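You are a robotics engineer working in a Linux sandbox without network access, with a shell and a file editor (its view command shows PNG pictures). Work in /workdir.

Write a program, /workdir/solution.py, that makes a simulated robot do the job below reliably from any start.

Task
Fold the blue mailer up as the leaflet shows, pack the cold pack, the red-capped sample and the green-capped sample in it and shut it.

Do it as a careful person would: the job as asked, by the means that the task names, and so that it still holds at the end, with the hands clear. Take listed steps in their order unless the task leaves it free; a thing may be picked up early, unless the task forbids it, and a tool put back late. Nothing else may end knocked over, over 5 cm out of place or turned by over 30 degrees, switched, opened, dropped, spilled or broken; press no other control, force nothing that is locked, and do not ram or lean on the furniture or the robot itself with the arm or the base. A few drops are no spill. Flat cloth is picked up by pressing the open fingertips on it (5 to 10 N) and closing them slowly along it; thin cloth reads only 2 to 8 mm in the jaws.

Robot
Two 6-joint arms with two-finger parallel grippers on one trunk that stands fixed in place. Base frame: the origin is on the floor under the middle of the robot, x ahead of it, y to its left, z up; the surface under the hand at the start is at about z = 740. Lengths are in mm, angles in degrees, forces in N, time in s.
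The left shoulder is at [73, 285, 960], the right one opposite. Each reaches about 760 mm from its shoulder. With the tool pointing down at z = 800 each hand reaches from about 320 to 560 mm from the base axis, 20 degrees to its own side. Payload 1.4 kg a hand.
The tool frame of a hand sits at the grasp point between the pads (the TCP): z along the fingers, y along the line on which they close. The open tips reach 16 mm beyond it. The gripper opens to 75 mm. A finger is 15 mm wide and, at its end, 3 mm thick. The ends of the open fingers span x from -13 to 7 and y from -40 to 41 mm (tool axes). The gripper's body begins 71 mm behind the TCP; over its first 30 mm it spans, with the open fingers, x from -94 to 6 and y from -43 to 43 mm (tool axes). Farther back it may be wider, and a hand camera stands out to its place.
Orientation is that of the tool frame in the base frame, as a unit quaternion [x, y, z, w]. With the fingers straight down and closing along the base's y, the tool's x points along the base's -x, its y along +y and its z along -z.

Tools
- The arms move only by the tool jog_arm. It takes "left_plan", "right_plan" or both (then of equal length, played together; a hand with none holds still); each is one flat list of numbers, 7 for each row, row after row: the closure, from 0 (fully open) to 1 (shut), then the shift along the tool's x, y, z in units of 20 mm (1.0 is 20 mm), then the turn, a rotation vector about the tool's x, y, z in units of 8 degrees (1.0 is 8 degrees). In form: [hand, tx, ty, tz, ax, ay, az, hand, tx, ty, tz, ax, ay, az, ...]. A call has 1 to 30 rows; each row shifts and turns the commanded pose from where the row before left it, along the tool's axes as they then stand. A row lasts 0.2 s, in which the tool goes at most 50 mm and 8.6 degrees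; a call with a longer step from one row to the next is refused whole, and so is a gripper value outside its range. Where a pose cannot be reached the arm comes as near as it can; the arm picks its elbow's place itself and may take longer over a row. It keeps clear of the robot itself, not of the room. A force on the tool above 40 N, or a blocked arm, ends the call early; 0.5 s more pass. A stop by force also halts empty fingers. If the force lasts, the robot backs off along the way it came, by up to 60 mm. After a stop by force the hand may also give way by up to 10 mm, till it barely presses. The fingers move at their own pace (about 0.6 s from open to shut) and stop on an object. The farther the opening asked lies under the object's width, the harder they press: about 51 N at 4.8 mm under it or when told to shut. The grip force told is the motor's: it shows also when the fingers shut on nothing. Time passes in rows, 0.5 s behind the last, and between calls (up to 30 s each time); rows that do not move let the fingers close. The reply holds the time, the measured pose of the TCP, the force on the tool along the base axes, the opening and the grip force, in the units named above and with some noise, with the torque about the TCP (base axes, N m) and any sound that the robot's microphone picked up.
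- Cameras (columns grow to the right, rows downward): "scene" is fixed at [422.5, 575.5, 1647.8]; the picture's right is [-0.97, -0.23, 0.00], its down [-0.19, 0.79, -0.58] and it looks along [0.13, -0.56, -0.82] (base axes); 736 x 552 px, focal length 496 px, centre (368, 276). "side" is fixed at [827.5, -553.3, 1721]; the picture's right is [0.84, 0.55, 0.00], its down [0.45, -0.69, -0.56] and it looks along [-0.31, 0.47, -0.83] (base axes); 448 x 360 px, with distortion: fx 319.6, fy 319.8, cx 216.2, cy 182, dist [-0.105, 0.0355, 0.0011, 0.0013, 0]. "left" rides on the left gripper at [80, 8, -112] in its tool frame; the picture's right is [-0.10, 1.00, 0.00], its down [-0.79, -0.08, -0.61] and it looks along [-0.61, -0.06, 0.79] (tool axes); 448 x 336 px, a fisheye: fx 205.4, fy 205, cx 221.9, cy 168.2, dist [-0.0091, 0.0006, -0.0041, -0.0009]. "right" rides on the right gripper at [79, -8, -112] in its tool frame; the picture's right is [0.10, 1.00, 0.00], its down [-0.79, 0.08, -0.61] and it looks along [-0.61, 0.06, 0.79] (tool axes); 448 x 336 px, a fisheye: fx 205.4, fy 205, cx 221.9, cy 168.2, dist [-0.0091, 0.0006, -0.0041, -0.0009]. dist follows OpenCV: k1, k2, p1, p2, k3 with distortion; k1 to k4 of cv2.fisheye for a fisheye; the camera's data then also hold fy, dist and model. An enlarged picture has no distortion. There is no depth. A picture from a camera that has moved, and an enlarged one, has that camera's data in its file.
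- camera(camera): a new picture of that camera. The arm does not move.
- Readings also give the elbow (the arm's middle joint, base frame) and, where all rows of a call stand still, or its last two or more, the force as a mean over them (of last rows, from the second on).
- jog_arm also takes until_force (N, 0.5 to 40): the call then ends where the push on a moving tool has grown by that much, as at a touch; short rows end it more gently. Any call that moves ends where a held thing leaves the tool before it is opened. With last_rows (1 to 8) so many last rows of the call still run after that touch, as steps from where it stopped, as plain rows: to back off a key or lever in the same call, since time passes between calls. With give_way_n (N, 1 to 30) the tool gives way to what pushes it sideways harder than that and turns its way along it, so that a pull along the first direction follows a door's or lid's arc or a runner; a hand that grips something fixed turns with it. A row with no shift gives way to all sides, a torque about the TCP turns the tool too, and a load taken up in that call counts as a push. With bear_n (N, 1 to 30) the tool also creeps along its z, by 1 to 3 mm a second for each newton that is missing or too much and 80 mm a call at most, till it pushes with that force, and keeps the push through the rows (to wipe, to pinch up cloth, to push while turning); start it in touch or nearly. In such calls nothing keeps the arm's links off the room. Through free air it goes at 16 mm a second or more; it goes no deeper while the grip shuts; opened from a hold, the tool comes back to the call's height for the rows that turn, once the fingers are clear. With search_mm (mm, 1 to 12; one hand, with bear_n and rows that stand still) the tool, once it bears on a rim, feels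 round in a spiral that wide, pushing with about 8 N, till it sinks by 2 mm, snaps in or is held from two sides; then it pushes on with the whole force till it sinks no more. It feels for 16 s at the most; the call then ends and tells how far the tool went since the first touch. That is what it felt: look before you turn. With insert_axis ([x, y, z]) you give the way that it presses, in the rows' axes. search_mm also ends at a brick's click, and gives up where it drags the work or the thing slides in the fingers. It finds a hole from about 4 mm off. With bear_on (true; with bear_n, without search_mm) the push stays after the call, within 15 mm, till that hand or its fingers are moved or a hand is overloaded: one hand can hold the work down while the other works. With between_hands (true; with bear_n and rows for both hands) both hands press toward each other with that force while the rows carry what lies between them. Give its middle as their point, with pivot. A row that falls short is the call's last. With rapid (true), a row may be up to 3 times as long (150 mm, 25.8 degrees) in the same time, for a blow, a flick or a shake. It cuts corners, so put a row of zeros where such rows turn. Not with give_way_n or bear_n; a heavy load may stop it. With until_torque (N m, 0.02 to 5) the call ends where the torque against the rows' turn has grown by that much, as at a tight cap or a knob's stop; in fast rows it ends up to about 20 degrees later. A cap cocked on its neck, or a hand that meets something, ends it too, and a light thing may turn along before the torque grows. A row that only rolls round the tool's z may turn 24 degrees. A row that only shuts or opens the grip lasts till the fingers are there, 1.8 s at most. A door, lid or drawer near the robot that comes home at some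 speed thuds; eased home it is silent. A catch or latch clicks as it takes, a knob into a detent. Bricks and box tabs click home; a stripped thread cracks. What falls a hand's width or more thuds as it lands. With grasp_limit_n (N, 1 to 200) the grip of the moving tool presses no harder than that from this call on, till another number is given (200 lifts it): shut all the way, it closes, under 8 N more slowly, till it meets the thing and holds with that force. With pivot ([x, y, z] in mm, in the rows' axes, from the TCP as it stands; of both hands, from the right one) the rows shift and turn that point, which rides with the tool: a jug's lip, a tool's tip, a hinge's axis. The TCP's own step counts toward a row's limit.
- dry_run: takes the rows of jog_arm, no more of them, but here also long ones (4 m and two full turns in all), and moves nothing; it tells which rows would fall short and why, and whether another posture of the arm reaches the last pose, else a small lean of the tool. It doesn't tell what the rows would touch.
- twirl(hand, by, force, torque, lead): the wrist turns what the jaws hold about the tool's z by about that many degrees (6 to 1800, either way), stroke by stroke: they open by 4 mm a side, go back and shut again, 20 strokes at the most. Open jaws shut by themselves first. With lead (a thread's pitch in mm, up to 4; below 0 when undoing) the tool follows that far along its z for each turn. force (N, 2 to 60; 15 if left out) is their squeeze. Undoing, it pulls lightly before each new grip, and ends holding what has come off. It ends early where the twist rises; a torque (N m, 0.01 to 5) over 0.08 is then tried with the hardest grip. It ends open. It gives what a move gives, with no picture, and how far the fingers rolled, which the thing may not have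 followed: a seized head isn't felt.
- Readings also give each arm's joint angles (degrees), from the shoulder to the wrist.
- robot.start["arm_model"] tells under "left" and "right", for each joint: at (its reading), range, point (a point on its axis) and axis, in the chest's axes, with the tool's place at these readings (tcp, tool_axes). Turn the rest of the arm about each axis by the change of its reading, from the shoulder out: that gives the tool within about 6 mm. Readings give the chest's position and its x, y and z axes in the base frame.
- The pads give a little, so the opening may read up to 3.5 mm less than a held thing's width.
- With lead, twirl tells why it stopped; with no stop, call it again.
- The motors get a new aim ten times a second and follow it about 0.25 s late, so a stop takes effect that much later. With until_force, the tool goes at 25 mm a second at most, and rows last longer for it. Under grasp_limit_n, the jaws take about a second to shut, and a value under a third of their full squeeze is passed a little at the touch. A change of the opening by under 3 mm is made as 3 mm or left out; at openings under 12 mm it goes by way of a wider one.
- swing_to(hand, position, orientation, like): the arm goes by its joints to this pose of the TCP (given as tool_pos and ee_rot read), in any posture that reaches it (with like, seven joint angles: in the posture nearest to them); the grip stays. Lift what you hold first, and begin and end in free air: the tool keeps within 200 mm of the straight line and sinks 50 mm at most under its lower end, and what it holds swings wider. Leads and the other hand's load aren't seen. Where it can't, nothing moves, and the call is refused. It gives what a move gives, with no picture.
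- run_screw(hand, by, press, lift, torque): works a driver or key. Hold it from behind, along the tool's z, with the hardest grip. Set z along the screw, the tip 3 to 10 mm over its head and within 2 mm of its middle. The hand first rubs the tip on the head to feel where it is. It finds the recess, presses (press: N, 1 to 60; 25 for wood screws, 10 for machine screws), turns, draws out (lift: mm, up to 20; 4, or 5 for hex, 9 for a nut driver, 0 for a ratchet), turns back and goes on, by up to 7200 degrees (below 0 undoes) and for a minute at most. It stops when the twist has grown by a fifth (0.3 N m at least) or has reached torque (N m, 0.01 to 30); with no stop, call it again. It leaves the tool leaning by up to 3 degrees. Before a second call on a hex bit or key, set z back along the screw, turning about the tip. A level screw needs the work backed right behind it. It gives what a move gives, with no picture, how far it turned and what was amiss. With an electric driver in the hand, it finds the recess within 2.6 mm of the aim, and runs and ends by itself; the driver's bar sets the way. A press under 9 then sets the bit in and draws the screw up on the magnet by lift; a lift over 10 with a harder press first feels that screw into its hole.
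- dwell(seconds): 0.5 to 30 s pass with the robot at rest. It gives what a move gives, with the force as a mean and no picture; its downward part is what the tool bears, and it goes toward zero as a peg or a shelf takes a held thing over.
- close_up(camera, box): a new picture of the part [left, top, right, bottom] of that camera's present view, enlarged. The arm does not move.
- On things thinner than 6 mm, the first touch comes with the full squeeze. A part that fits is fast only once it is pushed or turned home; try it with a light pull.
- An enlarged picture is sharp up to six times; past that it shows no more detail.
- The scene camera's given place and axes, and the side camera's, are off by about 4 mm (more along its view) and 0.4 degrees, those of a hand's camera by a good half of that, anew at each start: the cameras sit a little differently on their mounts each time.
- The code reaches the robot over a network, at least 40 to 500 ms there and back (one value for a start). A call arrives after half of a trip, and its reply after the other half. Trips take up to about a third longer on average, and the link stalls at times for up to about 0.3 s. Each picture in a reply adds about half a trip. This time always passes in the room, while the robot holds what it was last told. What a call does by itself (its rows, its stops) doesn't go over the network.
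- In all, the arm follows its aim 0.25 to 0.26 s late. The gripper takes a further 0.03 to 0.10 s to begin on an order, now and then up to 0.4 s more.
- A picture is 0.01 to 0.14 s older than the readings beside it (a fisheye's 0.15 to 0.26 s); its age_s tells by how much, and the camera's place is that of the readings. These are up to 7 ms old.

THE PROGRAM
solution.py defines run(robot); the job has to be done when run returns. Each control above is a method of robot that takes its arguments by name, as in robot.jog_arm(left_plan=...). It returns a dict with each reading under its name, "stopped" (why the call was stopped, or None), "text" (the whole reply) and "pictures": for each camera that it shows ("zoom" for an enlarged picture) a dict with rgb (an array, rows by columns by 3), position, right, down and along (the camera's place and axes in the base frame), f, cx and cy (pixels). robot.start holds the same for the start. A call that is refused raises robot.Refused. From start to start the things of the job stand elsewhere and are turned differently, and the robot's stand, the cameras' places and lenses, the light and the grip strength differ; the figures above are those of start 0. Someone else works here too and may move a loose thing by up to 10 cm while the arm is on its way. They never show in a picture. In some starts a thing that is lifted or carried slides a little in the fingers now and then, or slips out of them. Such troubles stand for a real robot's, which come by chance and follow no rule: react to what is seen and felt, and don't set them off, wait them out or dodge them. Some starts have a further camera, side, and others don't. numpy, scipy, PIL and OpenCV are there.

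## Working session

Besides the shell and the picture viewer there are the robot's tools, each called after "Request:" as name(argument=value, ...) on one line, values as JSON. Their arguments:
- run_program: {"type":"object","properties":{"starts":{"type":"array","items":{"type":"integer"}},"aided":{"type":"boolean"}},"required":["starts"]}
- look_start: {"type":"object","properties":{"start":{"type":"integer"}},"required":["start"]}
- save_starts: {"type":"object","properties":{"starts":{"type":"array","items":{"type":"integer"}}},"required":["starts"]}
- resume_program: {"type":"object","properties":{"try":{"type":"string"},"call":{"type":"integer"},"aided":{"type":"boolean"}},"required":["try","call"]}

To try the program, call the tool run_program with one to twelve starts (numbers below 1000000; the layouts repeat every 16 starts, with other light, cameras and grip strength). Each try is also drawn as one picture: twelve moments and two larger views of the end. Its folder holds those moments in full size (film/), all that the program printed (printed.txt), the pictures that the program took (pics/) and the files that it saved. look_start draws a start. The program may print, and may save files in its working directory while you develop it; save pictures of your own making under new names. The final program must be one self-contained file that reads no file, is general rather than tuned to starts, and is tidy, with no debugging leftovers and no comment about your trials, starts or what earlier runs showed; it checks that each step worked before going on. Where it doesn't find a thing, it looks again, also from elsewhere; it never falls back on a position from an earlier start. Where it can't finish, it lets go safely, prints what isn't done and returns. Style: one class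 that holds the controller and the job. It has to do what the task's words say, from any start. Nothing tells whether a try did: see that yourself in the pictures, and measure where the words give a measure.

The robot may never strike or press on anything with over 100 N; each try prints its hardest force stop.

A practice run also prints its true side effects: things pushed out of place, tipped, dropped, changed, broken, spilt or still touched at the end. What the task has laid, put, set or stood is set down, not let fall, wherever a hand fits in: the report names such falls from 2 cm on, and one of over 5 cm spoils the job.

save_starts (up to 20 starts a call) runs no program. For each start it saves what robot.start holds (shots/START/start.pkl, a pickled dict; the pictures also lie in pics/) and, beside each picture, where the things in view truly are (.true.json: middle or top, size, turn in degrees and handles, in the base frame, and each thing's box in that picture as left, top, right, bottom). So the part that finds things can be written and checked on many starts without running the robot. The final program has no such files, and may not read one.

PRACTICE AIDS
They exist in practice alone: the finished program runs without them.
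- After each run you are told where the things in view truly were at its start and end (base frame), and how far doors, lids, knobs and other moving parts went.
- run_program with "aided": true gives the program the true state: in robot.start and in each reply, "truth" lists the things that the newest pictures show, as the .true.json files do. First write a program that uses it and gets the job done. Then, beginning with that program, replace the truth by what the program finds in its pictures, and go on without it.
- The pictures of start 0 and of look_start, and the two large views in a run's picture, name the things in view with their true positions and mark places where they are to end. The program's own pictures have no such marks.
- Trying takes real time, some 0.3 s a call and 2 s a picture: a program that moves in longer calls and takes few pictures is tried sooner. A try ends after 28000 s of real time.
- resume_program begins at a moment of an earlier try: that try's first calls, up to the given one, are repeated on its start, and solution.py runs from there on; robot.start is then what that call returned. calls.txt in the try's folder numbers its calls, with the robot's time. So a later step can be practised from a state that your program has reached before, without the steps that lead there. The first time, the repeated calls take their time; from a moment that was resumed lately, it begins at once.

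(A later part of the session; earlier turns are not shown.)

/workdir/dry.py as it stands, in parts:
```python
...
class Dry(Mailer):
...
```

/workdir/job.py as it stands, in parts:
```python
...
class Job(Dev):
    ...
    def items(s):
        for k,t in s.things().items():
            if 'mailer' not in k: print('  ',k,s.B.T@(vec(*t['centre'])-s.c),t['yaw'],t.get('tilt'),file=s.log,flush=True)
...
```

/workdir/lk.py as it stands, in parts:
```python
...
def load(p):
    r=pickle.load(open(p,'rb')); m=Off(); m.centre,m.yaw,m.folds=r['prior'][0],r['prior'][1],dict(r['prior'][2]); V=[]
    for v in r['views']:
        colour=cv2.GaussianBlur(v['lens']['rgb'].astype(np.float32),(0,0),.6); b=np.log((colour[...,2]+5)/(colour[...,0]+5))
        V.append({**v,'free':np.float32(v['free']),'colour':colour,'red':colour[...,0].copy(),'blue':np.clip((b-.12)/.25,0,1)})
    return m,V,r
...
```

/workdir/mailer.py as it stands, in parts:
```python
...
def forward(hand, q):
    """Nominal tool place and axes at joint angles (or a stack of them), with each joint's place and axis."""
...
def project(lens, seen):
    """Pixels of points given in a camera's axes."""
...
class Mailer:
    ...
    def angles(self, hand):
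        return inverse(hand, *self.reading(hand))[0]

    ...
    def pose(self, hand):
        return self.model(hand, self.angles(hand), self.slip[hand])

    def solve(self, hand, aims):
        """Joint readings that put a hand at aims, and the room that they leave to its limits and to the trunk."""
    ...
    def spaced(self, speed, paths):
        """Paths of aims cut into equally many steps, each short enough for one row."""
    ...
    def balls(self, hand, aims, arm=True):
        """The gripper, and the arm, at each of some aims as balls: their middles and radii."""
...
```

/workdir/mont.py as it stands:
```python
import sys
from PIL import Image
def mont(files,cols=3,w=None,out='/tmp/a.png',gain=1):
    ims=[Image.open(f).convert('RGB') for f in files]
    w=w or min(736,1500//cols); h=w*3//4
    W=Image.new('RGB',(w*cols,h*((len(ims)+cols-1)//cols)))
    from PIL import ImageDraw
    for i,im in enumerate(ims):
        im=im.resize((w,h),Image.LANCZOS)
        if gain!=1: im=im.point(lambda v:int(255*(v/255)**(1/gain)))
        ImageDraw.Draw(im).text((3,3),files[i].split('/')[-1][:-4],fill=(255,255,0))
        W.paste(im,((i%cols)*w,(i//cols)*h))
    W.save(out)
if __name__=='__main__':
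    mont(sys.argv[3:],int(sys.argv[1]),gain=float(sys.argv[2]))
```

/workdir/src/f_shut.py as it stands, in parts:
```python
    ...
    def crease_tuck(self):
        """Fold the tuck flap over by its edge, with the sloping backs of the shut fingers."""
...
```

Request:
run_program(starts=[1,3,4,5], aided=true)

```text
start 1: the program ran to its end; ended at 881 s after 439 calls; force stops 1, the hardest at 40 N; side effects: none; picture: runs/092_start1/film.png
truly, at the start (base frame, mm): blue mailer middle [337.0, 86.0, 741.0], turned -97.0 degrees; cold pack middle [350.0, 490.0, 748.0], turned 12.0 degrees; blue mailer inside top [341.0, 85.0, 743.0], turned -97.0 degrees; red-capped sample middle [312.0, -253.0, 748.0], turned -87.0 degrees; green-capped sample middle [413.0, -283.0, 748.0], turned 36.0 degrees; blue mailer right front ear middle [226.0, -24.0, 741.0], turned to -0.0 degrees (shut 90.0, open 0.0); blue mailer left front ear middle [255.0, 219.0, 741.0], turned to -0.0 degrees (shut 90.0, open 0.0); blue mailer right outer wall middle [321.0, -48.0, 741.0], turned to 0.0 degrees (shut 90.0, open 0.0); blue mailer right wall top middle [316.0, -88.0, 741.0], turned to 0.0 degrees (shut 90.0, open 0.0); blue mailer left outer wall middle [353.0, 220.0, 741.0], turned to 0.0 degrees (shut 90.0, open 0.0); blue mailer front wall middle [240.0, 97.0, 741.0], turned to 0.0 degrees (shut 90.0, open 0.0); blue mailer right inner wall middle [311.0, -127.0, 741.0], turned to 0.0 degrees (shut 90.0, open 0.0); blue mailer left wall top middle [357.0, 259.0, 741.0], turned to 0.0 degrees (shut 90.0, open 0.0); blue mailer left inner wall middle [362.0, 298.0, 741.0], turned to 0.0 degrees (shut 90.0, open 0.0); blue mailer left back ear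 middle [447.0, 196.0, 741.0], turned to 0.0 degrees (shut 90.0, open 0.0); blue mailer right back ear middle [418.0, -47.0, 741.0], turned to 0.0 degrees (shut 90.0, open 0.0)
truly, at the end (base frame, mm): blue mailer middle [423.0, -21.0, 741.0], turned -86.0 degrees; cold pack middle [423.0, 35.0, 751.0], turned 0.0 degrees; blue mailer inside top [427.0, -21.0, 743.0], turned -86.0 degrees; red-capped sample middle [428.0, -81.0, 751.0], turned -174.0 degrees; green-capped sample middle [423.0, -25.0, 751.0], turned 4.0 degrees; blue mailer left lid wing middle [459.0, 88.0, 875.0], turned to 44.4 degrees (shut 90.0, open 0.0); blue mailer right lid wing middle [473.0, -124.0, 875.0], turned to 45.3 degrees (shut 90.0, open 0.0); blue mailer right wall top middle [429.0, -116.0, 815.0], turned to 87.5 degrees (shut 90.0, open 0.0); blue mailer left wall top middle [417.0, 74.0, 814.0], turned to 92.1 degrees (shut 90.0, open 0.0); blue mailer right outer wall middle [430.0, -119.0, 778.0], turned to 89.6 degrees (shut 90.0, open 0.0); blue mailer right front ear middle [395.0, -118.0, 777.0], turned to 89.5 degrees (shut 90.0, open 0.0); blue mailer right inner wall middle [429.0, -112.0, 779.0], turned to 91.9 degrees (shut 90.0, open 0.0); blue mailer left outer wall middle [417.0, 77.0, 778.0], turned to 89.6 degrees (shut 90.0, open 0.0); blue mailer left back ear middle [451.0, 76.0, 777.0], turned to 89.6 degrees (shut 90.0, open 0.0); blue mailer right back ear middle [463.0, -114.0, 777.0], turned to 89.6 degrees (shut 90.0, open 0.0); blue mailer left inner wall middle [417.0, 70.0, 778.0], turned to 87.4 degrees (shut 90.0, open 0.0)
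truly, parts that move: blue mailer right front ear turns from 90 (shut) to 0 (open) degrees: -0 at the start, -20.4 to 162 on the way, 89.5 at the end; blue mailer left front ear turns from 90 (shut) to 0 (open) degrees: -0 at the start, -23.3 to 160.9 on the way, 89.5 at the end; blue mailer right outer wall turns from 90 (shut) to 0 (open) degrees: 0 at the start, 0 to 90.4 on the way, 89.6 at the end; blue mailer right wall top turns from 90 (shut) to 0 (open) degrees: 0 at the start, -1.1 to 89.8 on the way, 87.5 at the end; blue mailer left outer wall turns from 90 (shut) to 0 (open) degrees: 0 at the start, 0 to 90.3 on the way, 89.6 at the end; blue mailer front wall turns from 90 (shut) to 0 (open) degrees: 0 at the start, 0 to 144 on the way, 89.5 at the end; blue mailer right inner wall turns from 90 (shut) to 0 (open) degrees: 0 at the start, -0.7 to 135.7 on the way, 91.9 at the end; blue mailer left wall top turns from 90 (shut) to 0 (open) degrees: 0 at the start, -1.9 to 99.4 on the way, 92.1 at the end
FAIL 9 the mailer does not look as it should

start 3: the program ran to its end; ended at 896 s after 428 calls; force stops 0; side effects: none; picture: runs/092_start3/film.png
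truly, at the start (base frame, mm): blue mailer middle [399.0, -39.0, 741.0], turned -90.0 degrees; cold pack middle [390.0, 330.0, 748.0], turned 72.0 degrees; blue mailer inside top [403.0, -39.0, 743.0], turned -90.0 degrees; red-capped sample middle [358.0, -443.0, 748.0], turned -125.0 degrees; green-capped sample middle [490.0, -440.0, 748.0], turned 93.0 degrees; blue mailer left front ear middle [302.0, 84.0, 741.0], turned to -0.0 degrees (shut 90.0, open 0.0); blue mailer right front ear middle [302.0, -162.0, 741.0], turned to -0.0 degrees (shut 90.0, open 0.0); blue mailer right wall top middle [399.0, -214.0, 741.0], turned to 0.0 degrees (shut 90.0, open 0.0); blue mailer right inner wall middle [399.0, -253.0, 741.0], turned to 0.0 degrees (shut 90.0, open 0.0); blue mailer front wall middle [301.0, -39.0, 741.0], turned to 0.0 degrees (shut 90.0, open 0.0); blue mailer right outer wall middle [399.0, -174.0, 741.0], turned to 0.0 degrees (shut 90.0, open 0.0); blue mailer left outer wall middle [399.0, 96.0, 741.0], turned to 0.0 degrees (shut 90.0, open 0.0); blue mailer left wall top middle [399.0, 136.0, 741.0], turned to 0.0 degrees (shut 90.0, open 0.0); blue mailer right back ear middle [496.0, -162.0, 741.0], turned to 0.0 degrees (shut 90.0, open 0.0); blue mailer left inner wall middle [399.0, 175.0, 741.0], turned to 0.0 degrees (shut 90.0, open 0.0); blue mailer left back ear middle [496.0, 84.0, 741.0], turned to 0.0 degrees (shut 90.0, open 0.0)
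truly, at the end (base frame, mm): blue mailer middle [426.0, 9.0, 741.0], turned -93.0 degrees; cold pack middle [432.0, 63.0, 751.0], turned -5.0 degrees; blue mailer inside top [430.0, 9.0, 743.0], turned -93.0 degrees; red-capped sample middle [423.0, -47.0, 751.0], turned 178.0 degrees; green-capped sample middle [428.0, 8.0, 751.0], turned 178.0 degrees; blue mailer left lid wing middle [474.0, 111.0, 875.0], turned to 51.1 degrees (shut 90.0, open 0.0); blue mailer right lid wing middle [463.0, -96.0, 875.0], turned to 52.6 degrees (shut 90.0, open 0.0); blue mailer left wall top middle [431.0, 104.0, 815.0], turned to 87.1 degrees (shut 90.0, open 0.0); blue mailer right wall top middle [421.0, -86.0, 814.0], turned to 92.4 degrees (shut 90.0, open 0.0); blue mailer left outer wall middle [431.0, 108.0, 778.0], turned to 89.6 degrees (shut 90.0, open 0.0); blue mailer left front ear middle [397.0, 106.0, 777.0], turned to 89.5 degrees (shut 90.0, open 0.0); blue mailer left inner wall middle [430.0, 100.0, 779.0], turned to 92.3 degrees (shut 90.0, open 0.0); blue mailer left back ear middle [465.0, 102.0, 777.0], turned to 89.5 degrees (shut 90.0, open 0.0); blue mailer right outer wall middle [421.0, -89.0, 778.0], turned to 89.6 degrees (shut 90.0, open 0.0); blue mailer right back ear middle [455.0, -88.0, 777.0], turned to 89.5 degrees (shut 90.0, open 0.0); blue mailer right inner wall middle [421.0, -82.0, 778.0], turned to 87.1 degrees (shut 90.0, open 0.0)
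truly, parts that move: blue mailer left front ear turns from 90 (shut) to 0 (open) degrees: -0 at the start, -18.2 to 157.5 on the way, 89.5 at the end; blue mailer right front ear turns from 90 (shut) to 0 (open) degrees: -0 at the start, -21.4 to 157.1 on the way, 89.5 at the end; blue mailer right wall top turns from 90 (shut) to 0 (open) degrees: 0 at the start, -0.1 to 99.4 on the way, 92.4 at the end; blue mailer right inner wall turns from 90 (shut) to 0 (open) degrees: 0 at the start, -3.7 to 99.7 on the way, 87.1 at the end; blue mailer front wall turns from 90 (shut) to 0 (open) degrees: 0 at the start, 0 to 143.2 on the way, 89.4 at the end; blue mailer right outer wall turns from 90 (shut) to 0 (open) degrees: 0 at the start, 0 to 90.3 on the way, 89.6 at the end; blue mailer left outer wall turns from 90 (shut) to 0 (open) degrees: 0 at the start, 0 to 90.3 on the way, 89.6 at the end; blue mailer left wall top turns from 90 (shut) to 0 (open) degrees: 0 at the start, -0.7 to 90 on the way, 87.1 at the end
FAIL 8 the arms were stopped in row 1 (left hand): the arm was blocked (arm near the other arm); the commanded pose is now the measured one

start 4: the program ran to its end; ended at 939 s after 466 calls; force stops 0; side effects: none; picture: runs/092_start4/film.png
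truly, at the start (base frame, mm): blue mailer middle [438.0, 99.0, 741.0], turned -90.0 degrees; cold pack middle [470.0, 573.0, 748.0], turned 3.0 degrees; blue mailer inside top [442.0, 99.0, 743.0], turned -90.0 degrees; red-capped sample middle [392.0, -251.0, 748.0], turned -91.0 degrees; green-capped sample middle [560.0, -270.0, 748.0], turned -56.0 degrees; blue mailer left front ear middle [341.0, 221.0, 741.0], turned to -0.0 degrees (shut 90.0, open 0.0); blue mailer right front ear middle [341.0, -24.0, 741.0], turned to -0.0 degrees (shut 90.0, open 0.0); blue mailer front wall middle [340.0, 99.0, 741.0], turned to 0.0 degrees (shut 90.0, open 0.0); blue mailer left outer wall middle [438.0, 234.0, 741.0], turned to 0.0 degrees (shut 90.0, open 0.0); blue mailer right wall top middle [438.0, -76.0, 741.0], turned to 0.0 degrees (shut 90.0, open 0.0); blue mailer right outer wall middle [438.0, -36.0, 741.0], turned to 0.0 degrees (shut 90.0, open 0.0); blue mailer right inner wall middle [438.0, -116.0, 741.0], turned to 0.0 degrees (shut 90.0, open 0.0); blue mailer left wall top middle [438.0, 273.0, 741.0], turned to 0.0 degrees (shut 90.0, open 0.0); blue mailer left inner wall middle [438.0, 313.0, 741.0], turned to 0.0 degrees (shut 90.0, open 0.0); blue mailer left back ear middle [534.0, 221.0, 741.0], turned to 0.0 degrees (shut 90.0, open 0.0); blue mailer right back ear middle [534.0, -24.0, 741.0], turned to 0.0 degrees (shut 90.0, open 0.0)
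truly, at the end (base frame, mm): blue mailer middle [437.0, -3.0, 741.0], turned -93.0 degrees; cold pack middle [436.0, 50.0, 751.0], turned -3.0 degrees; blue mailer inside top [441.0, -3.0, 743.0], turned -93.0 degrees; red-capped sample middle [439.0, -60.0, 751.0], turned 176.0 degrees; green-capped sample middle [436.0, -10.0, 751.0], turned -2.0 degrees; blue mailer right wall top middle [432.0, -98.0, 815.0], turned to 87.7 degrees (shut 90.0, open 0.0); blue mailer right lid wing middle [430.0, -91.0, 836.0], turned to 88.4 degrees (shut 90.0, open 0.0); blue mailer right outer wall middle [432.0, -102.0, 778.0], turned to 89.6 degrees (shut 90.0, open 0.0); blue mailer left lid wing middle [438.0, 84.0, 836.0], turned to 88.4 degrees (shut 90.0, open 0.0); blue mailer left wall top middle [441.0, 92.0, 814.0], turned to 94.2 degrees (shut 90.0, open 0.0); blue mailer right back ear middle [466.0, -100.0, 776.0], turned to 89.6 degrees (shut 90.0, open 0.0); blue mailer right inner wall middle [433.0, -95.0, 779.0], turned to 91.7 degrees (shut 90.0, open 0.0); blue mailer right front ear middle [398.0, -97.0, 777.0], turned to 89.6 degrees (shut 90.0, open 0.0); blue mailer left outer wall middle [441.0, 95.0, 778.0], turned to 89.6 degrees (shut 90.0, open 0.0); blue mailer left front ear middle [407.0, 93.0, 777.0], turned to 89.6 degrees (shut 90.0, open 0.0); blue mailer left inner wall middle [441.0, 88.0, 778.0], turned to 85.2 degrees (shut 90.0, open 0.0)
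truly, parts that move: blue mailer left front ear turns from 90 (shut) to 0 (open) degrees: -0 at the start, -27.6 to 152.5 on the way, 89.6 at the end; blue mailer right front ear turns from 90 (shut) to 0 (open) degrees: -0 at the start, -25.2 to 163 on the way, 89.6 at the end; blue mailer front wall turns from 90 (shut) to 0 (open) degrees: 0 at the start, 0 to 145.7 on the way, 89.6 at the end; blue mailer left outer wall turns from 90 (shut) to 0 (open) degrees: 0 at the start, 0 to 90.3 on the way, 89.6 at the end; blue mailer right wall top turns from 90 (shut) to 0 (open) degrees: 0 at the start, -0.3 to 90.5 on the way, 87.7 at the end; blue mailer right outer wall turns from 90 (shut) to 0 (open) degrees: 0 at the start, 0 to 90.4 on the way, 89.6 at the end; blue mailer right inner wall turns from 90 (shut) to 0 (open) degrees: 0 at the start, -2.5 to 135.5 on the way, 91.7 at the end; blue mailer left wall top turns from 90 (shut) to 0 (open) degrees: 0 at the start, -1.4 to 99.4 on the way, 94.2 at the end
FAIL 10 the arms were stopped in row 8 (right hand): the arm was blocked (forearm on something outside); the commanded pose is now the measured one

start 5: the program ran to its end; ended at 1209 s after 492 calls; force stops 0; side effects: none; picture: runs/092_start5/film.png
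truly, at the start (base frame, mm): blue mailer middle [388.0, -52.0, 741.0], turned -95.0 degrees; cold pack middle [427.0, 362.0, 748.0], turned -68.0 degrees; blue mailer inside top [392.0, -52.0, 743.0], turned -95.0 degrees; red-capped sample middle [342.0, -449.0, 748.0], turned -66.0 degrees; green-capped sample middle [481.0, -410.0, 748.0], turned -57.0 degrees; blue mailer left front ear middle [303.0, 79.0, 741.0], turned to -0.0 degrees (shut 90.0, open 0.0); blue mailer right wall top middle [372.0, -226.0, 741.0], turned to 0.0 degrees (shut 90.0, open 0.0); blue mailer right inner wall middle [368.0, -265.0, 741.0], turned to 0.0 degrees (shut 90.0, open 0.0); blue mailer right outer wall middle [375.0, -186.0, 741.0], turned to 0.0 degrees (shut 90.0, open 0.0); blue mailer right front ear middle [280.0, -165.0, 741.0], turned to -0.0 degrees (shut 90.0, open 0.0); blue mailer front wall middle [291.0, -43.0, 741.0], turned to 0.0 degrees (shut 90.0, open 0.0); blue mailer left outer wall middle [401.0, 82.0, 741.0], turned to 0.0 degrees (shut 90.0, open 0.0); blue mailer right back ear middle [473.0, -183.0, 741.0], turned to 0.0 degrees (shut 90.0, open 0.0); blue mailer left wall top middle [404.0, 122.0, 741.0], turned to 0.0 degrees (shut 90.0, open 0.0); blue mailer left inner wall middle [408.0, 161.0, 741.0], turned to 0.0 degrees (shut 90.0, open 0.0); blue mailer back wall middle [486.0, -61.0, 741.0], turned to -0.0 degrees (shut 90.0, open 0.0)
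truly, at the end (base frame, mm): blue mailer middle [457.0, -7.0, 741.0], turned -75.0 degrees; cold pack middle [444.0, 49.0, 751.0], turned 12.0 degrees; blue mailer inside top [461.0, -6.0, 743.0], turned -75.0 degrees; red-capped sample middle [468.0, -57.0, 751.0], turned 16.0 degrees; green-capped sample middle [454.0, -5.0, 751.0], turned 15.0 degrees; blue mailer right lid wing middle [519.0, -96.0, 875.0], turned to 58.4 degrees (shut 90.0, open 0.0); blue mailer right wall top middle [481.0, -99.0, 814.0], turned to 91.1 degrees (shut 90.0, open 0.0); blue mailer right front ear middle [448.0, -108.0, 777.0], turned to 89.6 degrees (shut 90.0, open 0.0); blue mailer left lid wing middle [467.0, 101.0, 875.0], turned to 57.2 degrees (shut 90.0, open 0.0); blue mailer right outer wall middle [482.0, -102.0, 778.0], turned to 89.6 degrees (shut 90.0, open 0.0); blue mailer right inner wall middle [480.0, -96.0, 778.0], turned to 88.3 degrees (shut 90.0, open 0.0); blue mailer left wall top middle [432.0, 85.0, 815.0], turned to 86.9 degrees (shut 90.0, open 0.0); blue mailer right back ear middle [513.0, -91.0, 776.0], turned to 89.6 degrees (shut 90.0, open 0.0); blue mailer left back ear middle [465.0, 93.0, 776.0], turned to 89.6 degrees (shut 90.0, open 0.0); blue mailer left outer wall middle [432.0, 88.0, 778.0], turned to 89.6 degrees (shut 90.0, open 0.0); blue mailer left inner wall middle [433.0, 81.0, 779.0], turned to 92.5 degrees (shut 90.0, open 0.0)
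truly, parts that move: blue mailer left front ear turns from 90 (shut) to 0 (open) degrees: -0 at the start, -20.2 to 159.7 on the way, 89.6 at the end; blue mailer right wall top turns from 90 (shut) to 0 (open) degrees: 0 at the start, -0.5 to 99.5 on the way, 91.1 at the end; blue mailer right inner wall turns from 90 (shut) to 0 (open) degrees: 0 at the start, -3.1 to 109.5 on the way, 88.3 at the end; blue mailer right outer wall turns from 90 (shut) to 0 (open) degrees: 0 at the start, 0 to 90.3 on the way, 89.6 at the end; blue mailer right front ear turns from 90 (shut) to 0 (open) degrees: -0 at the start, -22.9 to 156.9 on the way, 89.6 at the end; blue mailer front wall turns from 90 (shut) to 0 (open) degrees: 0 at the start, 0 to 143.8 on the way, 89.5 at the end; blue mailer left outer wall turns from 90 (shut) to 0 (open) degrees: 0 at the start, 0 to 90.4 on the way, 89.6 at the end; blue mailer right back ear turns from 90 (shut) to 0 (open) degrees: 0 at the start, 0 to 156 on the way, 89.6 at the end
FAIL 9 the mailer does not look as it should
```

```bash
cd /workdir; cat > st.sh <<'E'
#!/bin/bash
# st.sh RUNGLOB FROMSTEP [TOSTEP] : compact log of steps
for r in $(ls -d /workdir/runs/$1/); do echo $r; sed 's/; the commanded pose.*//; s/roll\/latch //; s/stopped in row/stop/; s/the held thing left the tool/left/; s/ col\[[^]]*\]//; s/ red\[[^]]*\]//; s/ gre\[[^]]*\]//; s/out of reach, approached as far as the arm can/OOR/' $r/log.txt | awk -v a=$2 -v b=${3:-99} '$2=="===="{k=$3} k>=a&&k<=b' | grep -v "${V:-park/travel}" | cut -c1-${W:-170}; done
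E
chmod +x st.sh; ./st.sh '092_start[13]' 8
```

```text
/workdir/runs/092_start1/
815 ==== 8 fold the wings
820 approach/travel l[63 161 189] e[0 -0 1] g36
824 approach/travel r[63 -163 188] e[0 -1 0] g36
824 LOOK fold_wings/take/approach [0.49 0.52 0.52 0.52] d[0.5 -1.0] 0.0 lt 84/92
828 fold_wings/take l[62 137 151] e[-1 1 0] g36 r[61 -137 150] e[-2 -1 -1] g36
830 take/pinch l[62 136 146] e[-1 0 -4] g2 r[62 -137 149] e[-1 -1 -1] g2
831 wait 0.6 [2.2 2.4]
835 fold_wings l[63 138 149] e[-1 2 -2] g2 r[64 -136 150] e[-0 -0 -0] g2 lid=-2 box[428 -13 742 -3 1]
835 LOOK fold_wings [0.82] d[1.7 -1.6] 0.0 lt 83/92
842 >> stop 29 (left hand): the arm was blocked (arm near the other arm)
843 >> left hand OOR: row 1 (row 1: the arm would meet the other arm; short by 3.0 mm and 3.0 degrees)
843 >> right hand OOR: row 1 (row 1: the arm would meet the other arm; short by 2.0 mm and 3.0 degrees)
844 fold_wings l[14 82 148] e[-0 0 0] g2 r[14 -83 150] e[0 0 0] g2 lw=94 rw=96 box[429 -15 742 -2 0]
844 fold_wings l[14 82 148] e[-0 0 0] g2 r[14 -83 150] e[0 0 0] g2
845 >> stop 2 (left hand): the arm was blocked (arm near the other arm)
846 >> right hand OOR: row 1 (row 1: the arm would meet the other arm; short by 3.0 mm and 5.0 degrees)
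847 fold_wings l[11 81 147] e[34 -1 46] g2 F[0 0 -1] r[15 -83 148] e[0 0 0] g2 lid=1 box[430 -17 742 -1 0]
847 fold_wings l[11 81 147] e[34 -1 46] g2 F[0 0 -1] r[15 -83 148] e[0 0 0] g2
847 LOOK fold_wings [0.44 0.28 0.14 0.13] d[-0.4 -0.6] 0.1 lid 30/1 lt 83/92 rw 92/97
847 saved s9 422
847 ==== 9 crease the lid
850 >> left hand OOR: row 1 (row 1: the arm would meet the other arm; short by 5.0 mm and 2.0 degrees)
851 crease_lid l[12 82 146] e[0 0 0] g2 rw=97
852 >> right hand OOR: row 1 (row 1: the arm would meet the other arm; short by 6.0 mm and 6.0 degrees)
853 crease_lid/leave_wing r[11 -81 148] e[0 0 0] g2
855 >> right hand OOR: row 6 (row 6: the arm would meet the other arm; short by 14.0 mm and 1.0 degrees)
856 leave_wing/let_go r[11 -81 148] e[0 0 0] g14 rw=92
857 crease_lid/leave_wing r[12 -163 165] e[1 -2 2] g14 rw=45
865 approach/travel r[-78 -72 231] e[-2 -1 -2] g38
865 LOOK crease_lid/take/approach [0.40 0.23 0.23 0.15] d[0.0 -0.9] -0.2 lid 30/1 lt 83/92 rw 92/45
865 FAIL 9 RuntimeError('the mailer does not look as it should') [('crease_lid', 1322), ('take', 734), ('approach', 723), ('look', 88), ('look', 79), ('look', 715)]
870 withdraw/let_go l[-7 86 163] e[-2 5 -8] g14 lw=82 box[423 -21 741 4 0]
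872 withdraw/let_go r[-95 -81 257] e[0 -0 2] g50 F=90
/workdir/runs/092_start3/
857 ==== 8 fold the wings
862 approach/travel l[63 161 188] e[0 0 -0] g36
867 approach/travel r[63 -162 189] e[0 -1 2] g36
867 LOOK fold_wings/take/approach [0.74] d[1.1 0.1] -0.0 lt 82/87 rt 85/92
869 fold_wings/take l[63 134 152] e[0 -2 1] g36 r[62 -136 151] e[-1 -0 1] g36
871 take/pinch l[62 134 148] e[-1 -2 -3] g2 r[62 -137 149] e[-1 -1 -2] g2
873 wait 0.6 [2.4 2.4]
875 fold_wings l[63 135 148] e[-1 -1 -3] g2 r[63 -136 150] e[-1 0 -1] g2 box[431 4 742 1 0]
875 LOOK fold_wings [0.85] d[3.0 -0.6] -0.1 lt 82/87 rt 84/92
882 >> stop 29 (left hand): the arm was blocked (arm near the other arm)
883 >> stop 1 (left hand): the arm was blocked (arm near the other arm)
884 >> stop 1 (left hand): the arm was blocked (arm near the other arm)
884 FAIL 8 RuntimeError('the arms were stop 1 (left hand): the arm was blocked (arm near the other arm)
887 withdraw/let_go l[-1 87 171] e[-1 3 -3] g14 lw=51 rw=94
889 withdraw/let_go r[-4 -86 171] e[-1 -5 -4] g14 rw=53 box[426 9 741 -3 0]
```

```bash
cd /workdir && ./st.sh '092_start[45]' 8
```

```text
/workdir/runs/092_start4/
828 ==== 8 fold the wings
833 approach/travel l[63 162 186] e[-0 0 -1] g36
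837 approach/travel r[62 -163 187] e[-1 -2 -1] g36
837 LOOK fold_wings/take/approach [0.50 0.50 0.51 0.52] d[-0.7 -0.7] -0.2 lt 85/92
841 fold_wings/take l[64 138 151] e[1 2 0] g36 r[61 -137 149] e[-2 -1 -2] g36
843 take/pinch l[63 137 148] e[1 1 -3] g2 r[61 -137 144] e[-1 -1 -6] g2
844 wait 0.6 [2.4 2.4]
847 fold_wings l[65 137 150] e[1 1 -1] g2 r[62 -137 146] e[-2 -1 -5] g2 lid=-2 box[440 12 742 1 1]
847 LOOK fold_wings [0.74] d[0.3 -0.4] -0.1 lt 84/92
854 fold_wings l[15 81 150] e[-2 -0 -1] g2 r[14 -83 146] e[-2 -1 -5] g2 lw=98 rw=98
858 fold_wings l[-23 80 99] e[-0 -1 -1] g2 F[0 0 -1] r[-25 -84 94] e[-2 -2 -7] g2 F[0 0 -1] box[441 10 741 -1 0]
858 LOOK fold_wings [0.79] d[-1.6 0.6] 0.2 lid 42/-1? lw 92/98 lt 84/92
858 saved s9 428
858 ==== 9 crease the lid
859 crease_lid l[-24 82 99] e[-1 -1 -2] g2 F[0 0 -3]
860 crease_lid/leave_wing r[-26 -90 94] e[-3 -3 -6] g2 rw=88 box[439 9 742 -2 0]
863 leave_wing/let_go r[-68 -87 113] e[-1 -1 1] g14 lid=40
864 crease_lid/leave_wing r[-68 -168 128] e[-1 -2 1] g14
870 approach/travel r[-77 -74 230] e[-1 -2 -3] g38 B=91
870 LOOK crease_lid/take/approach [0.70 0.70 0.70 0.70] d[0.5 0.4] -0.0 lt 84/92
874 crease_lid/take r[-49 -61 198] e[-1 -3 -3] g38
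877 take/pinch r[-47 -59 199] e[1 -1 -1] g2
878 wait 0.6 [2.4 2.4]
879 crease_lid r[-50 -57 198] e[0 1 -1] g2 F[0 0 -3] tuck=2
880 crease_lid/leave_wing l[-26 87 99] e[-2 0 -2] g2 lw=90
882 leave_wing/let_go l[-67 88 111] e[-0 1 -1] g14 lw=88
883 crease_lid/leave_wing l[-68 167 126] e[-2 -0 -1] g14
888 LOOK crease_lid [0.81] d[-0.0 -3.4] 0.3 lid 42/41 lt 84/92
892 crease_lid r[-99 -58 125] e[-3 -0 -7] g2 F[0 0 -3] lid=71 tuck=-2 box[438 7 741 -1 0]
892 LOOK crease_lid [0.64 0.64 0.64 0.63] d[-0.2 -4.4] -0.2 lid 69/71
898 press/travel l[43 117 96] e[-1 2 -0] g0
901 anchor/press l[45 95 74] e[1 4 -5] g0 F[0 0 -16]
905 crease_lid/bend r[-51 -53 188] e[0 5 6] g3 F[0 0 7] l[44 96 74] e[-0 5 -5] g0 F[0 0 -16] lid=34 tuck=44 lw=90 lt=94 li=86 box[438 6 744 -1 1]
911 wait 5 [0.0 2.7]
912 crease_lid/bend r[-70 -56 173] e[-1 2 -2] g2 F[0 0 -1] l[44 95 74] e[-0 3 -5] g0 F[0 0 -16] lid=46 tuck=22 box[437 6 741 -1 0]
915 bend/let_go r[-110 -74 190] e[-1 -2 1] g40
921 LOOK crease_lid/bend [0.86] d[-1.5 1.2] -0.7 lid 48/46 tuck 27/22 lt 84/94 li 92/85
921 saved s10 457
921 ==== 10 fold the tuck flap
924 >> stop 6 (right hand): the arm was blocked (forearm on something outside)
926 >> stop 6 (right hand): the arm was blocked (forearm on something outside)
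928 >> stop 8 (right hand): the arm was blocked (forearm on something outside)
928 FAIL 10 RuntimeError('the arms were stop 8 (right hand): the arm was blocked (forearm on something outside)
931 withdraw/let_go l[43 108 97] e[-0 1 -4] g12 lw=88 box[437 -3 741 -3 0]
934 withdraw/let_go r[-38 -334 213] e[-7 21 -5] g52
/workdir/runs/092_start5/
1136 ==== 8 fold the wings
1143 approach/travel l[63 162 188] e[0 1 0] g36
1148 approach/travel r[63 -160 187] e[-0 1 -1] g36
1148 LOOK fold_wings/take/approach [0.65 0.67 0.79] d[2.1 -0.6] 0.2 lid -6/0 rt 82/91
1152 fold_wings/take l[63 136 151] e[0 0 0] g36 r[61 -135 146] e[-2 1 -4] g36
1156 take/pinch l[63 137 148] e[0 1 -3] g2 r[63 -135 145] e[-0 1 -6] g2
1157 wait 0.6 [2.4 2.4]
1160 fold_wings l[63 136 149] e[-1 0 -2] g2 r[65 -136 147] e[1 0 -3] g2 box[438 11 743 2 1]
1160 LOOK fold_wings [0.81] d[0.3 0.5] 0.1 rt 81/91
1169 fold_wings l[15 83 149] e[-1 2 -3] g2 r[13 -81 147] e[-4 1 -4] g2 lw=97 rw=97
1170 >> left hand OOR: row 2 (row 2: the arm would meet the other arm; short by 5.0 mm and 4.0 degrees)
1171 fold_wings l[16 83 148] e[0 0 0] g2 r[11 -79 146] e[34 2 45] g2 F[0 0 -1] lw=99 box[438 14 742 0 0]
1171 LOOK fold_wings [0.42 0.26 0.14 0.10] d[-2.1 0.7] 0.4 lid 29/0 lw 92/99 rt 81/91
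1171 saved s9 479
1171 ==== 9 crease the lid
1178 crease_lid l[-6 81 134] e[17 -2 33] g3 F[0 0 -3] lid=14 lw=87 rw=106 box[449 -4 752 10 6]
1179 crease_lid/leave_wing r[18 -83 149] e[41 5 49] g2 rw=102
1182 leave_wing/let_go r[-5 -81 189] e[61 6 77] g14 tuck=-8 lw=84 rw=59 box[458 -7 758 14 10]
1184 crease_lid/leave_wing r[6 -158 202] e[73 8 75] g14 F=89
1190 >> right hand OOR: row 24 (row 24: joint 4 at its end (1 is at the shoulder); short by 5.0 mm and 2.0 degrees)
1191 approach/travel r[63 -76 277] e[0 0 0] g35 B=91
1191 LOOK crease_lid/take/approach [0.12 0.31 0.31 0.28] d[-20.5 22.9] -13.7 lid 29/15 tuck 0/-8 lw 92/84 rw 91/59
1191 FAIL 9 RuntimeError('the mailer does not look as it should') [('crease_lid', 1322), ('take', 734), ('approach', 723), ('look', 88), ('look', 79), ('look', 715)]
1199 withdraw/let_go l[-52 82 109] e[0 1 1] g14 lid=-1 lw=57 box[457 -7 741 15 0]
```

```bash
cd /workdir && ls runs/092_start3/v* runs/092_start4/v*; python3 mont.py 2 0.8 runs/092_start3/v*fail.png runs/092_start4/v*fail.png runs/092_start4/film/11*
```

```text
runs/092_start3/v40_fail.png
runs/092_start3/v41_end.png
runs/092_start4/v46_fail.png
runs/092_start4/v47_end.png
```

View /tmp/a.png

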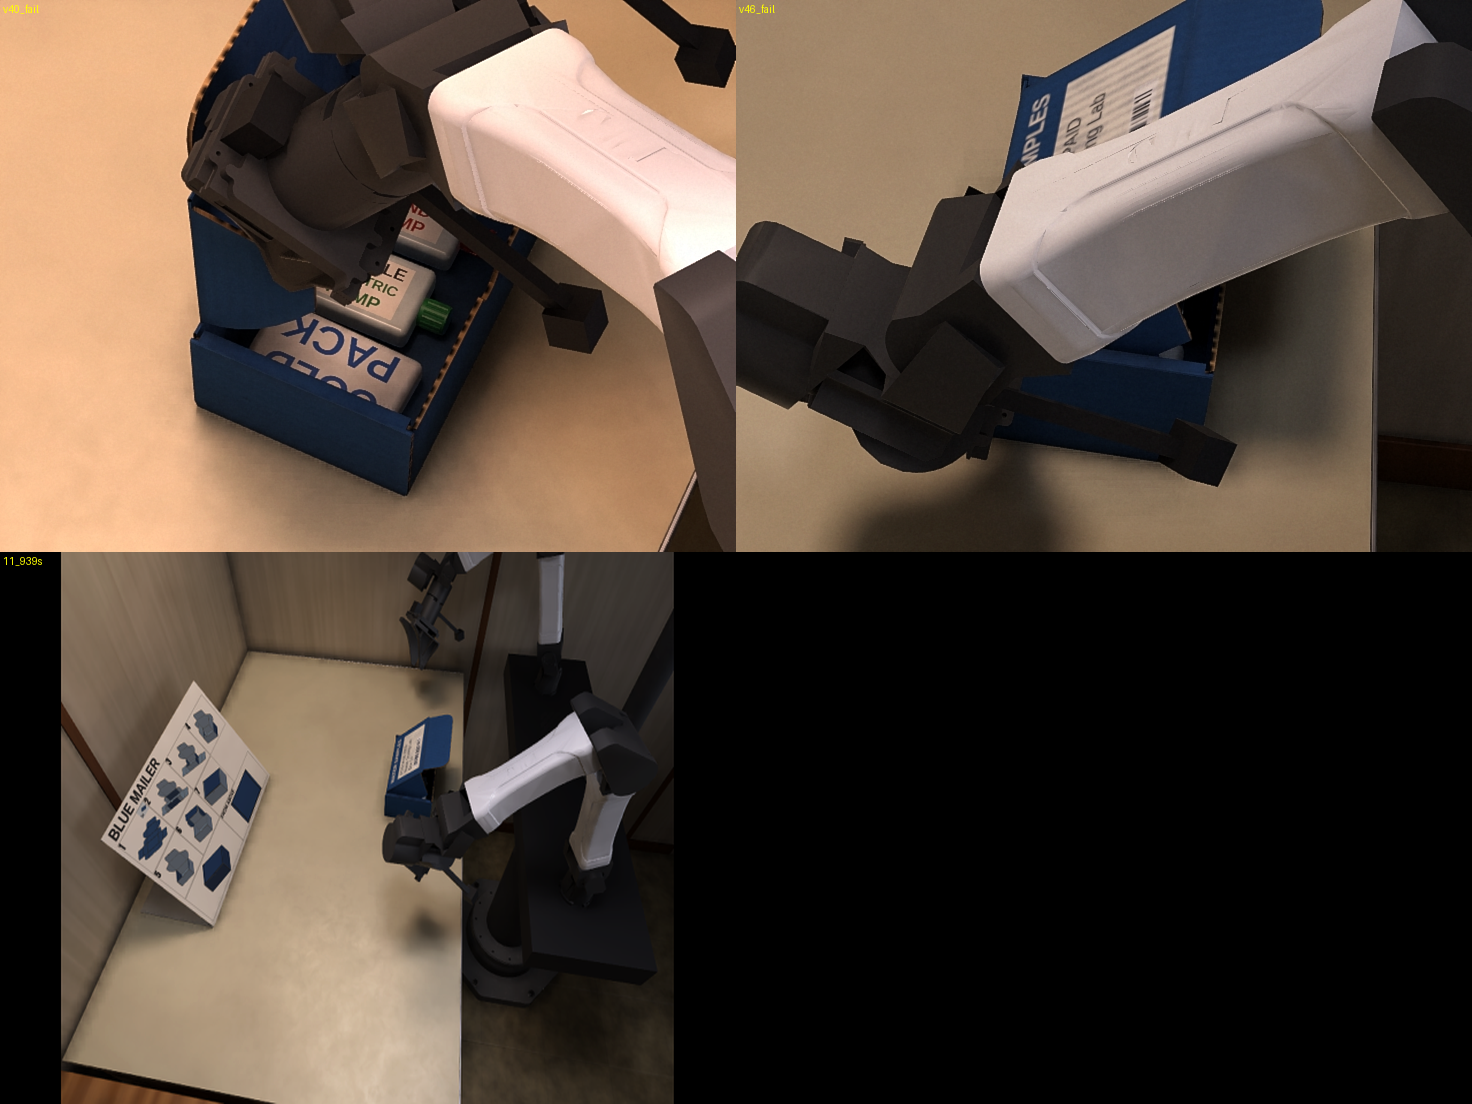

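```bash
cd /workdir && cat > rp.py <<'E'
"replay helper: Dry instance from a saved state"
import pickle
from dry import *
def state(p):
    d=Dry.__new__(Dry); d.__dict__.update(pickle.load(open(p,'rb'))); d.stat={}; d.calls=0; d.rowsn=0; d.pics=0; d.place=None; d.hold_w={}; return d
E
python3 - <<'E'
from rp import *
d=state('runs/092_start4/s10.pkl')
print(d.errors['right'][:12],d.now['right_joint angles'])
og=d.move
def mv(speed,paths,grip=None,stops=2):
    st=d.spaced(speed,paths)
    for h,a in st.items():
        q,room=d.solve(h,a); print(h,speed,len(a))
        for i in range(len(a)):
            J=forward(h,q[i])[2]; print(i,a[i].tip.round(),q[i].round(),room[i].round(),J[2][0].round(),J[3][0].round())
    raise SystemExit
d.move=mv; d.crease_tuck()
E
tail -12 runs/092_start4/calls.txt | cut -c1-150
```

```text
[-1.2  0.6  0.1  2.7 -0.9 -1.   1.2  0.   1.2 -0.2 -0.6  0. ] [-14.4, 15.8, 0.0, 111.5, 31.5, 47.6, -26.9]
right 250 31
0 [ 433. -314.  896.] [-17.  17.  17.  37.  43. -31.] 45.0 [ 153. -329. 1212.] [ 378. -399. 1124.]
1 [ 433. -335.  901.] [-20.  19.  13.  42.  43. -35.] 45.0 [ 158. -337. 1210.] [ 383. -420. 1131.]
2 [ 433. -357.  907.] [-23.  21.   9.  47.  44. -39.] 41.0 [ 165. -345. 1207.] [ 387. -442. 1138.]
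3 [ 433. -378.  913.] [-26.  23.   4.  52.  44. -43.] 36.0 [ 171. -355. 1203.] [ 391. -464. 1144.]
4 [ 433. -400.  919.] [-29.  26.  -1.  58.  45. -47.] 30.0 [ 179. -366. 1197.] [ 395. -487. 1150.]
5 [ 433. -421.  924.] [-32.  29.  -7.  63.  45. -51.] 25.0 [ 186. -378. 1191.] [ 398. -511. 1155.]
6 [ 433. -443.  930.] [-35.  32. -14.  69.  46. -55.] 19.0 [ 193. -392. 1183.] [ 400. -534. 1160.]
7 [ 426. -421.  930.] [-31.  31. -12.  69.  43. -51.] 19.0 [ 192. -380. 1187.] [ 406. -512. 1164.]
8 [ 419. -400.  930.] [-28.  29.  -9.  69.  39. -46.] 19.0 [ 189. -369. 1192.] [ 410. -487. 1168.]
9 [ 412. -379.  930.] [-24.  26.  -7.  68.  36. -41.] 20.0 [ 185. -357. 1197.] [ 413. -461. 1171.]
10 [ 405. -358.  930.] [-21.  24.  -4.  68.  33. -36.] 20.0 [ 180. -345. 1201.] [ 415. -434. 1174.]
11 [ 398. -336.  930.] [-17.  22.  -2.  67.  30. -31.] 21.0 [ 174. -334. 1205.] [ 414. -406. 1176.]
12 [ 391. -315.  930.] [-12.  20.   0.  66.  27. -25.] 22.0 [ 168. -324. 1208.] [ 412. -378. 1179.]
13 [ 383. -294.  930.] [ -8.  18.   3.  64.  24. -19.] 24.0 [ 161. -314. 1211.] [ 409. -349. 1181.]
14 [ 376. -273.  930.] [ -3.  16.   5.  63.  21. -13.] 25.0 [ 154. -306. 1213.] [ 404. -320. 1183.]
15 [ 369. -251.  930.] [ 1. 15.  6. 62. 18. -7.] 26.0 [ 147. -298. 1215.] [ 397. -292. 1185.]
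16 [ 362. -230.  930.] [ 6. 13.  8. 62. 15. -1.] 26.0 [ 140. -291. 1217.] [ 389. -264. 1186.]
17 [ 355. -209.  930.] [11. 12.  9. 61. 11.  6.] 27.0 [ 134. -285. 1218.] [ 379. -236. 1188.]
18 [ 348. -188.  930.] [16. 11.  9. 60.  8. 12.] 28.0 [ 128. -280. 1219.] [ 369. -209. 1189.]
19 [ 341. -167.  930.] [22. 11. 10. 59.  5. 19.] 29.0 [ 124. -275. 1219.] [ 357. -183. 1191.]
20 [ 334. -145.  930.] [27. 10. 10. 59.  2. 25.] 29.0 [ 120. -270. 1220.] [ 344. -157. 1192.]
21 [ 327. -124.  930.] [32. 10. 10. 58. -1. 31.] 30.0 [ 117. -265. 1220.] [ 330. -133. 1193.]
22 [ 320. -103.  930.] [37. 11.  9. 58. -5. 38.] 30.0 [ 115. -259. 1220.] [ 316. -110. 1193.]
23 [313. -82. 930.] [41. 11.  9. 58. -8. 44.] 30.0 [ 113. -253. 1219.] [ 301.  -87. 1194.]
24 [313. -60. 927.] [44. 14.  5. 58. -8. 47.] 30.0 [ 121. -241. 1216.] [ 301.  -66. 1191.]
25 [313. -39. 924.] [47. 18.  1. 59. -8. 49.] 29.0 [ 129. -227. 1211.] [ 302.  -44. 1189.]
26 [313. -17. 921.] [49. 21. -3. 60. -9. 51.] 28.0 [ 137. -212. 1206.] [ 302.  -23. 1186.]
27 [313.   4. 919.] [51. 25. -8. 62. -9. 53.] 26.0 [ 144. -197. 1199.] [ 302.   -1. 1184.]
28 [313.  26. 916.] [ 53.  29. -14.  63.  -9.  55.] 25.0 [ 150. -181. 1190.] [ 302.   20. 1181.]
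29 [313.  47. 913.] [ 55.  34. -20.  65. -10.  57.] 23.0 [ 156. -164. 1180.] [ 302.   42. 1179.]
30 [313.  68. 910.] [ 56.  38. -27.  68. -10.  59.] 20.0 [ 162. -147. 1167.] [ 302.   63. 1176.]
455 921.4 s jog_arm
456 921.4 s camera
457 921.5 s camera
458 924.5 s jog_arm
459 926.2 s jog_arm
460 928.2 s jog_arm
461 928.2 s close_up
462 931.2 s jog_arm
463 933.5 s jog_arm
464 935.9 s jog_arm
465 938.5 s jog_arm
466 938.5 s close_up
```

```bash
cd /workdir && python3 - <<'E'
from u1 import *
ims=[]
for n in (0,3,4,10,12,13):
    st=pickle.load(open(f'shots/{n}/start.pkl','rb')); c=st['pictures']['scene']; o=c['rgb'][...,::-1].copy(); R=np.array([c[k] for k in('right','down','along')])
    for y in (-700,-600,-500,600,700):
        P=np.array([(x,y,740) for x in range(200,900,50)]); px=project(c,(P-c['position'])@R.T)
        for q in px: cv2.circle(o,tuple(int(v) for v in q),1,(0,0,255) if abs(y)==600 else (0,255,0),-1)
    ims.append(cv2.resize(o,(552,414)))
cv2.imwrite('/tmp/a.png',np.vstack([np.hstack(ims[:3]),np.hstack(ims[3:])]))
E
```

```text
(no output)
```

View /tmp/a.png

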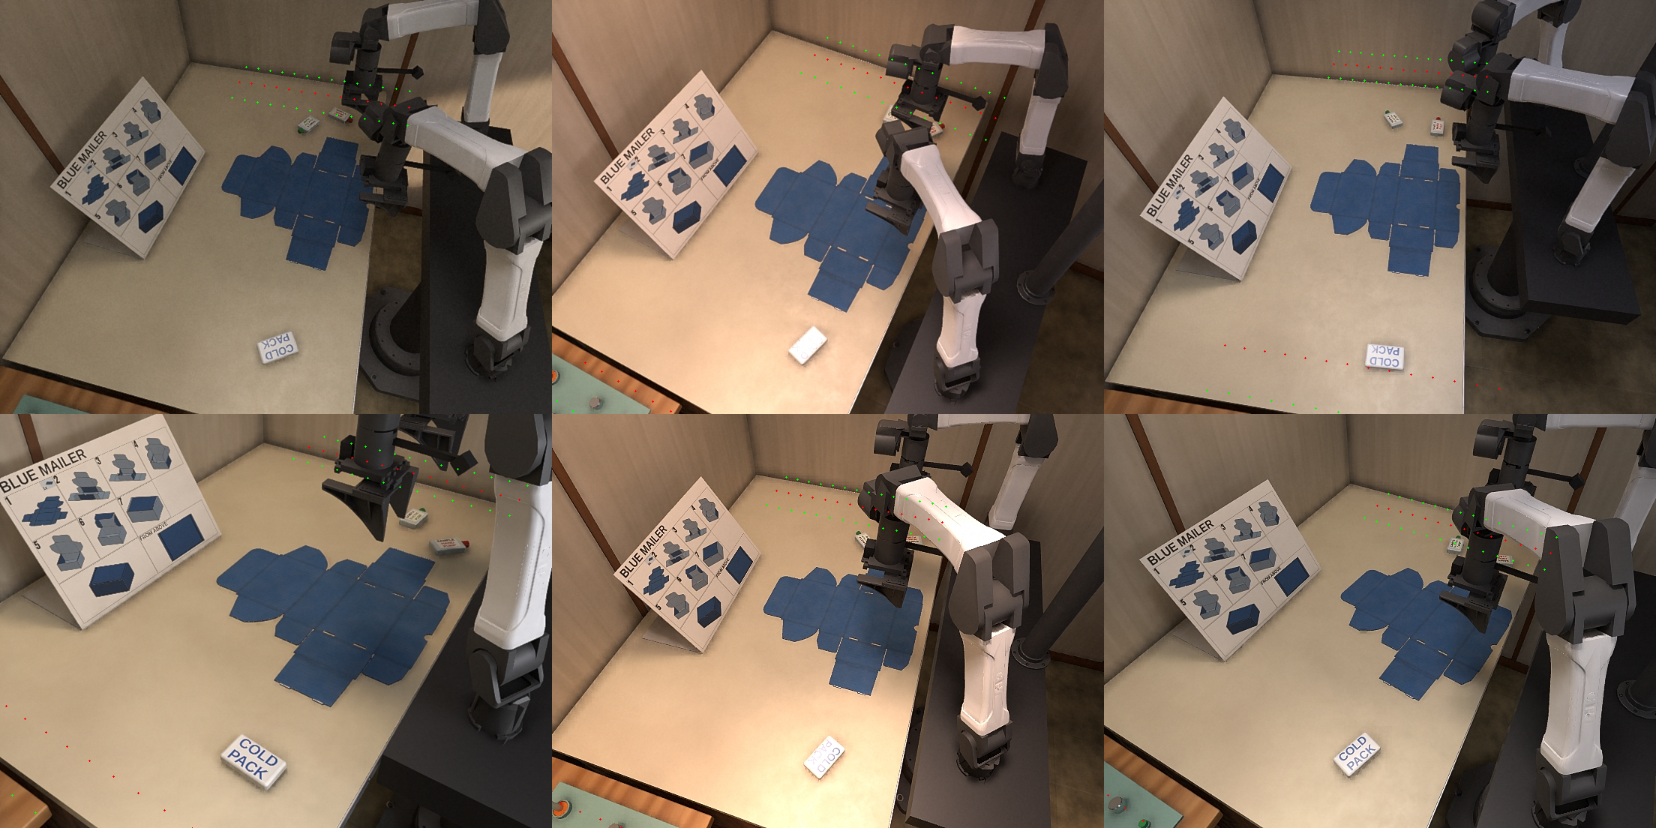

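```bash
cd /workdir; cat > ov.py <<'E'
from u1 import *
import sys
ims=[]
for n,cam,h in ((0,'scene','left'),(0,'scene','right'),(4,'scene','left'),(3,'scene','right'),(0,'side','left'),(10,'scene','left')):
    m,t=load(n); c=m.robot.start['pictures'][cam]; R=np.array([c[k] for k in('right','down','along')]); K=5 if cam=='scene' else 7
    q=m.angles(h); J=forward(h,q)[2]; P=J[4][0]; u,v=project(c,(P-c['position'])@R.T); w=int(275/K)
    big=cv2.resize((255*(c['rgb'][...,::-1]/255)**.5).astype('u1'),None,fx=K,fy=K,interpolation=cv2.INTER_CUBIC)
    def pt(P): return tuple(int((x+.5)*K) for x in project(c,(P-c['position'])@R.T))
    for i in (2,3,4): cv2.line(big,pt(J[i][0]),pt(J[i+1][0]),(0,255,0),1)
    for k in range(-40,101,20): cv2.circle(big,pt(J[4][0]+J[4][1]*k),3,(0,0,255) if k else (0,255,255),-1)
    for k in range(-60,61,20): cv2.circle(big,pt(J[3][0]+J[3][1]*k),3,(255,0,0),-1)
    if len(sys.argv)>1:
        (mid,),rad=m.balls(h,[m.goal[h]])
        for b,r in zip(mid,rad):
            if r>25: cv2.circle(big,pt(b),int(r*c['f']*K/((b-c['position'])@R[2])),(255,255,0),1)
    big=cv2.copyMakeBorder(big,300,300,300,300,cv2.BORDER_CONSTANT); x,y=pt(P); ims.append(big[y+25:y+575,x+25:x+575])
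cv2.imwrite('/tmp/a.png',np.vstack([np.hstack(ims[:3]),np.hstack(ims[3:])]))
E
python3 ov.py
```

```text
Traceback (most recent call last):
  File "/workdir/ov.py", line 17, in <module>
    cv2.imwrite('/tmp/a.png',np.vstack([np.hstack(ims[:3]),np.hstack(ims[3:])]))
                                                           ~~~~~~~~~^^^^^^^^^
ValueError: all the input array dimensions except for the concatenation axis must match exactly, but along dimension 0, the array at index 0 has size 550 and the array at index 2 has size 0
```

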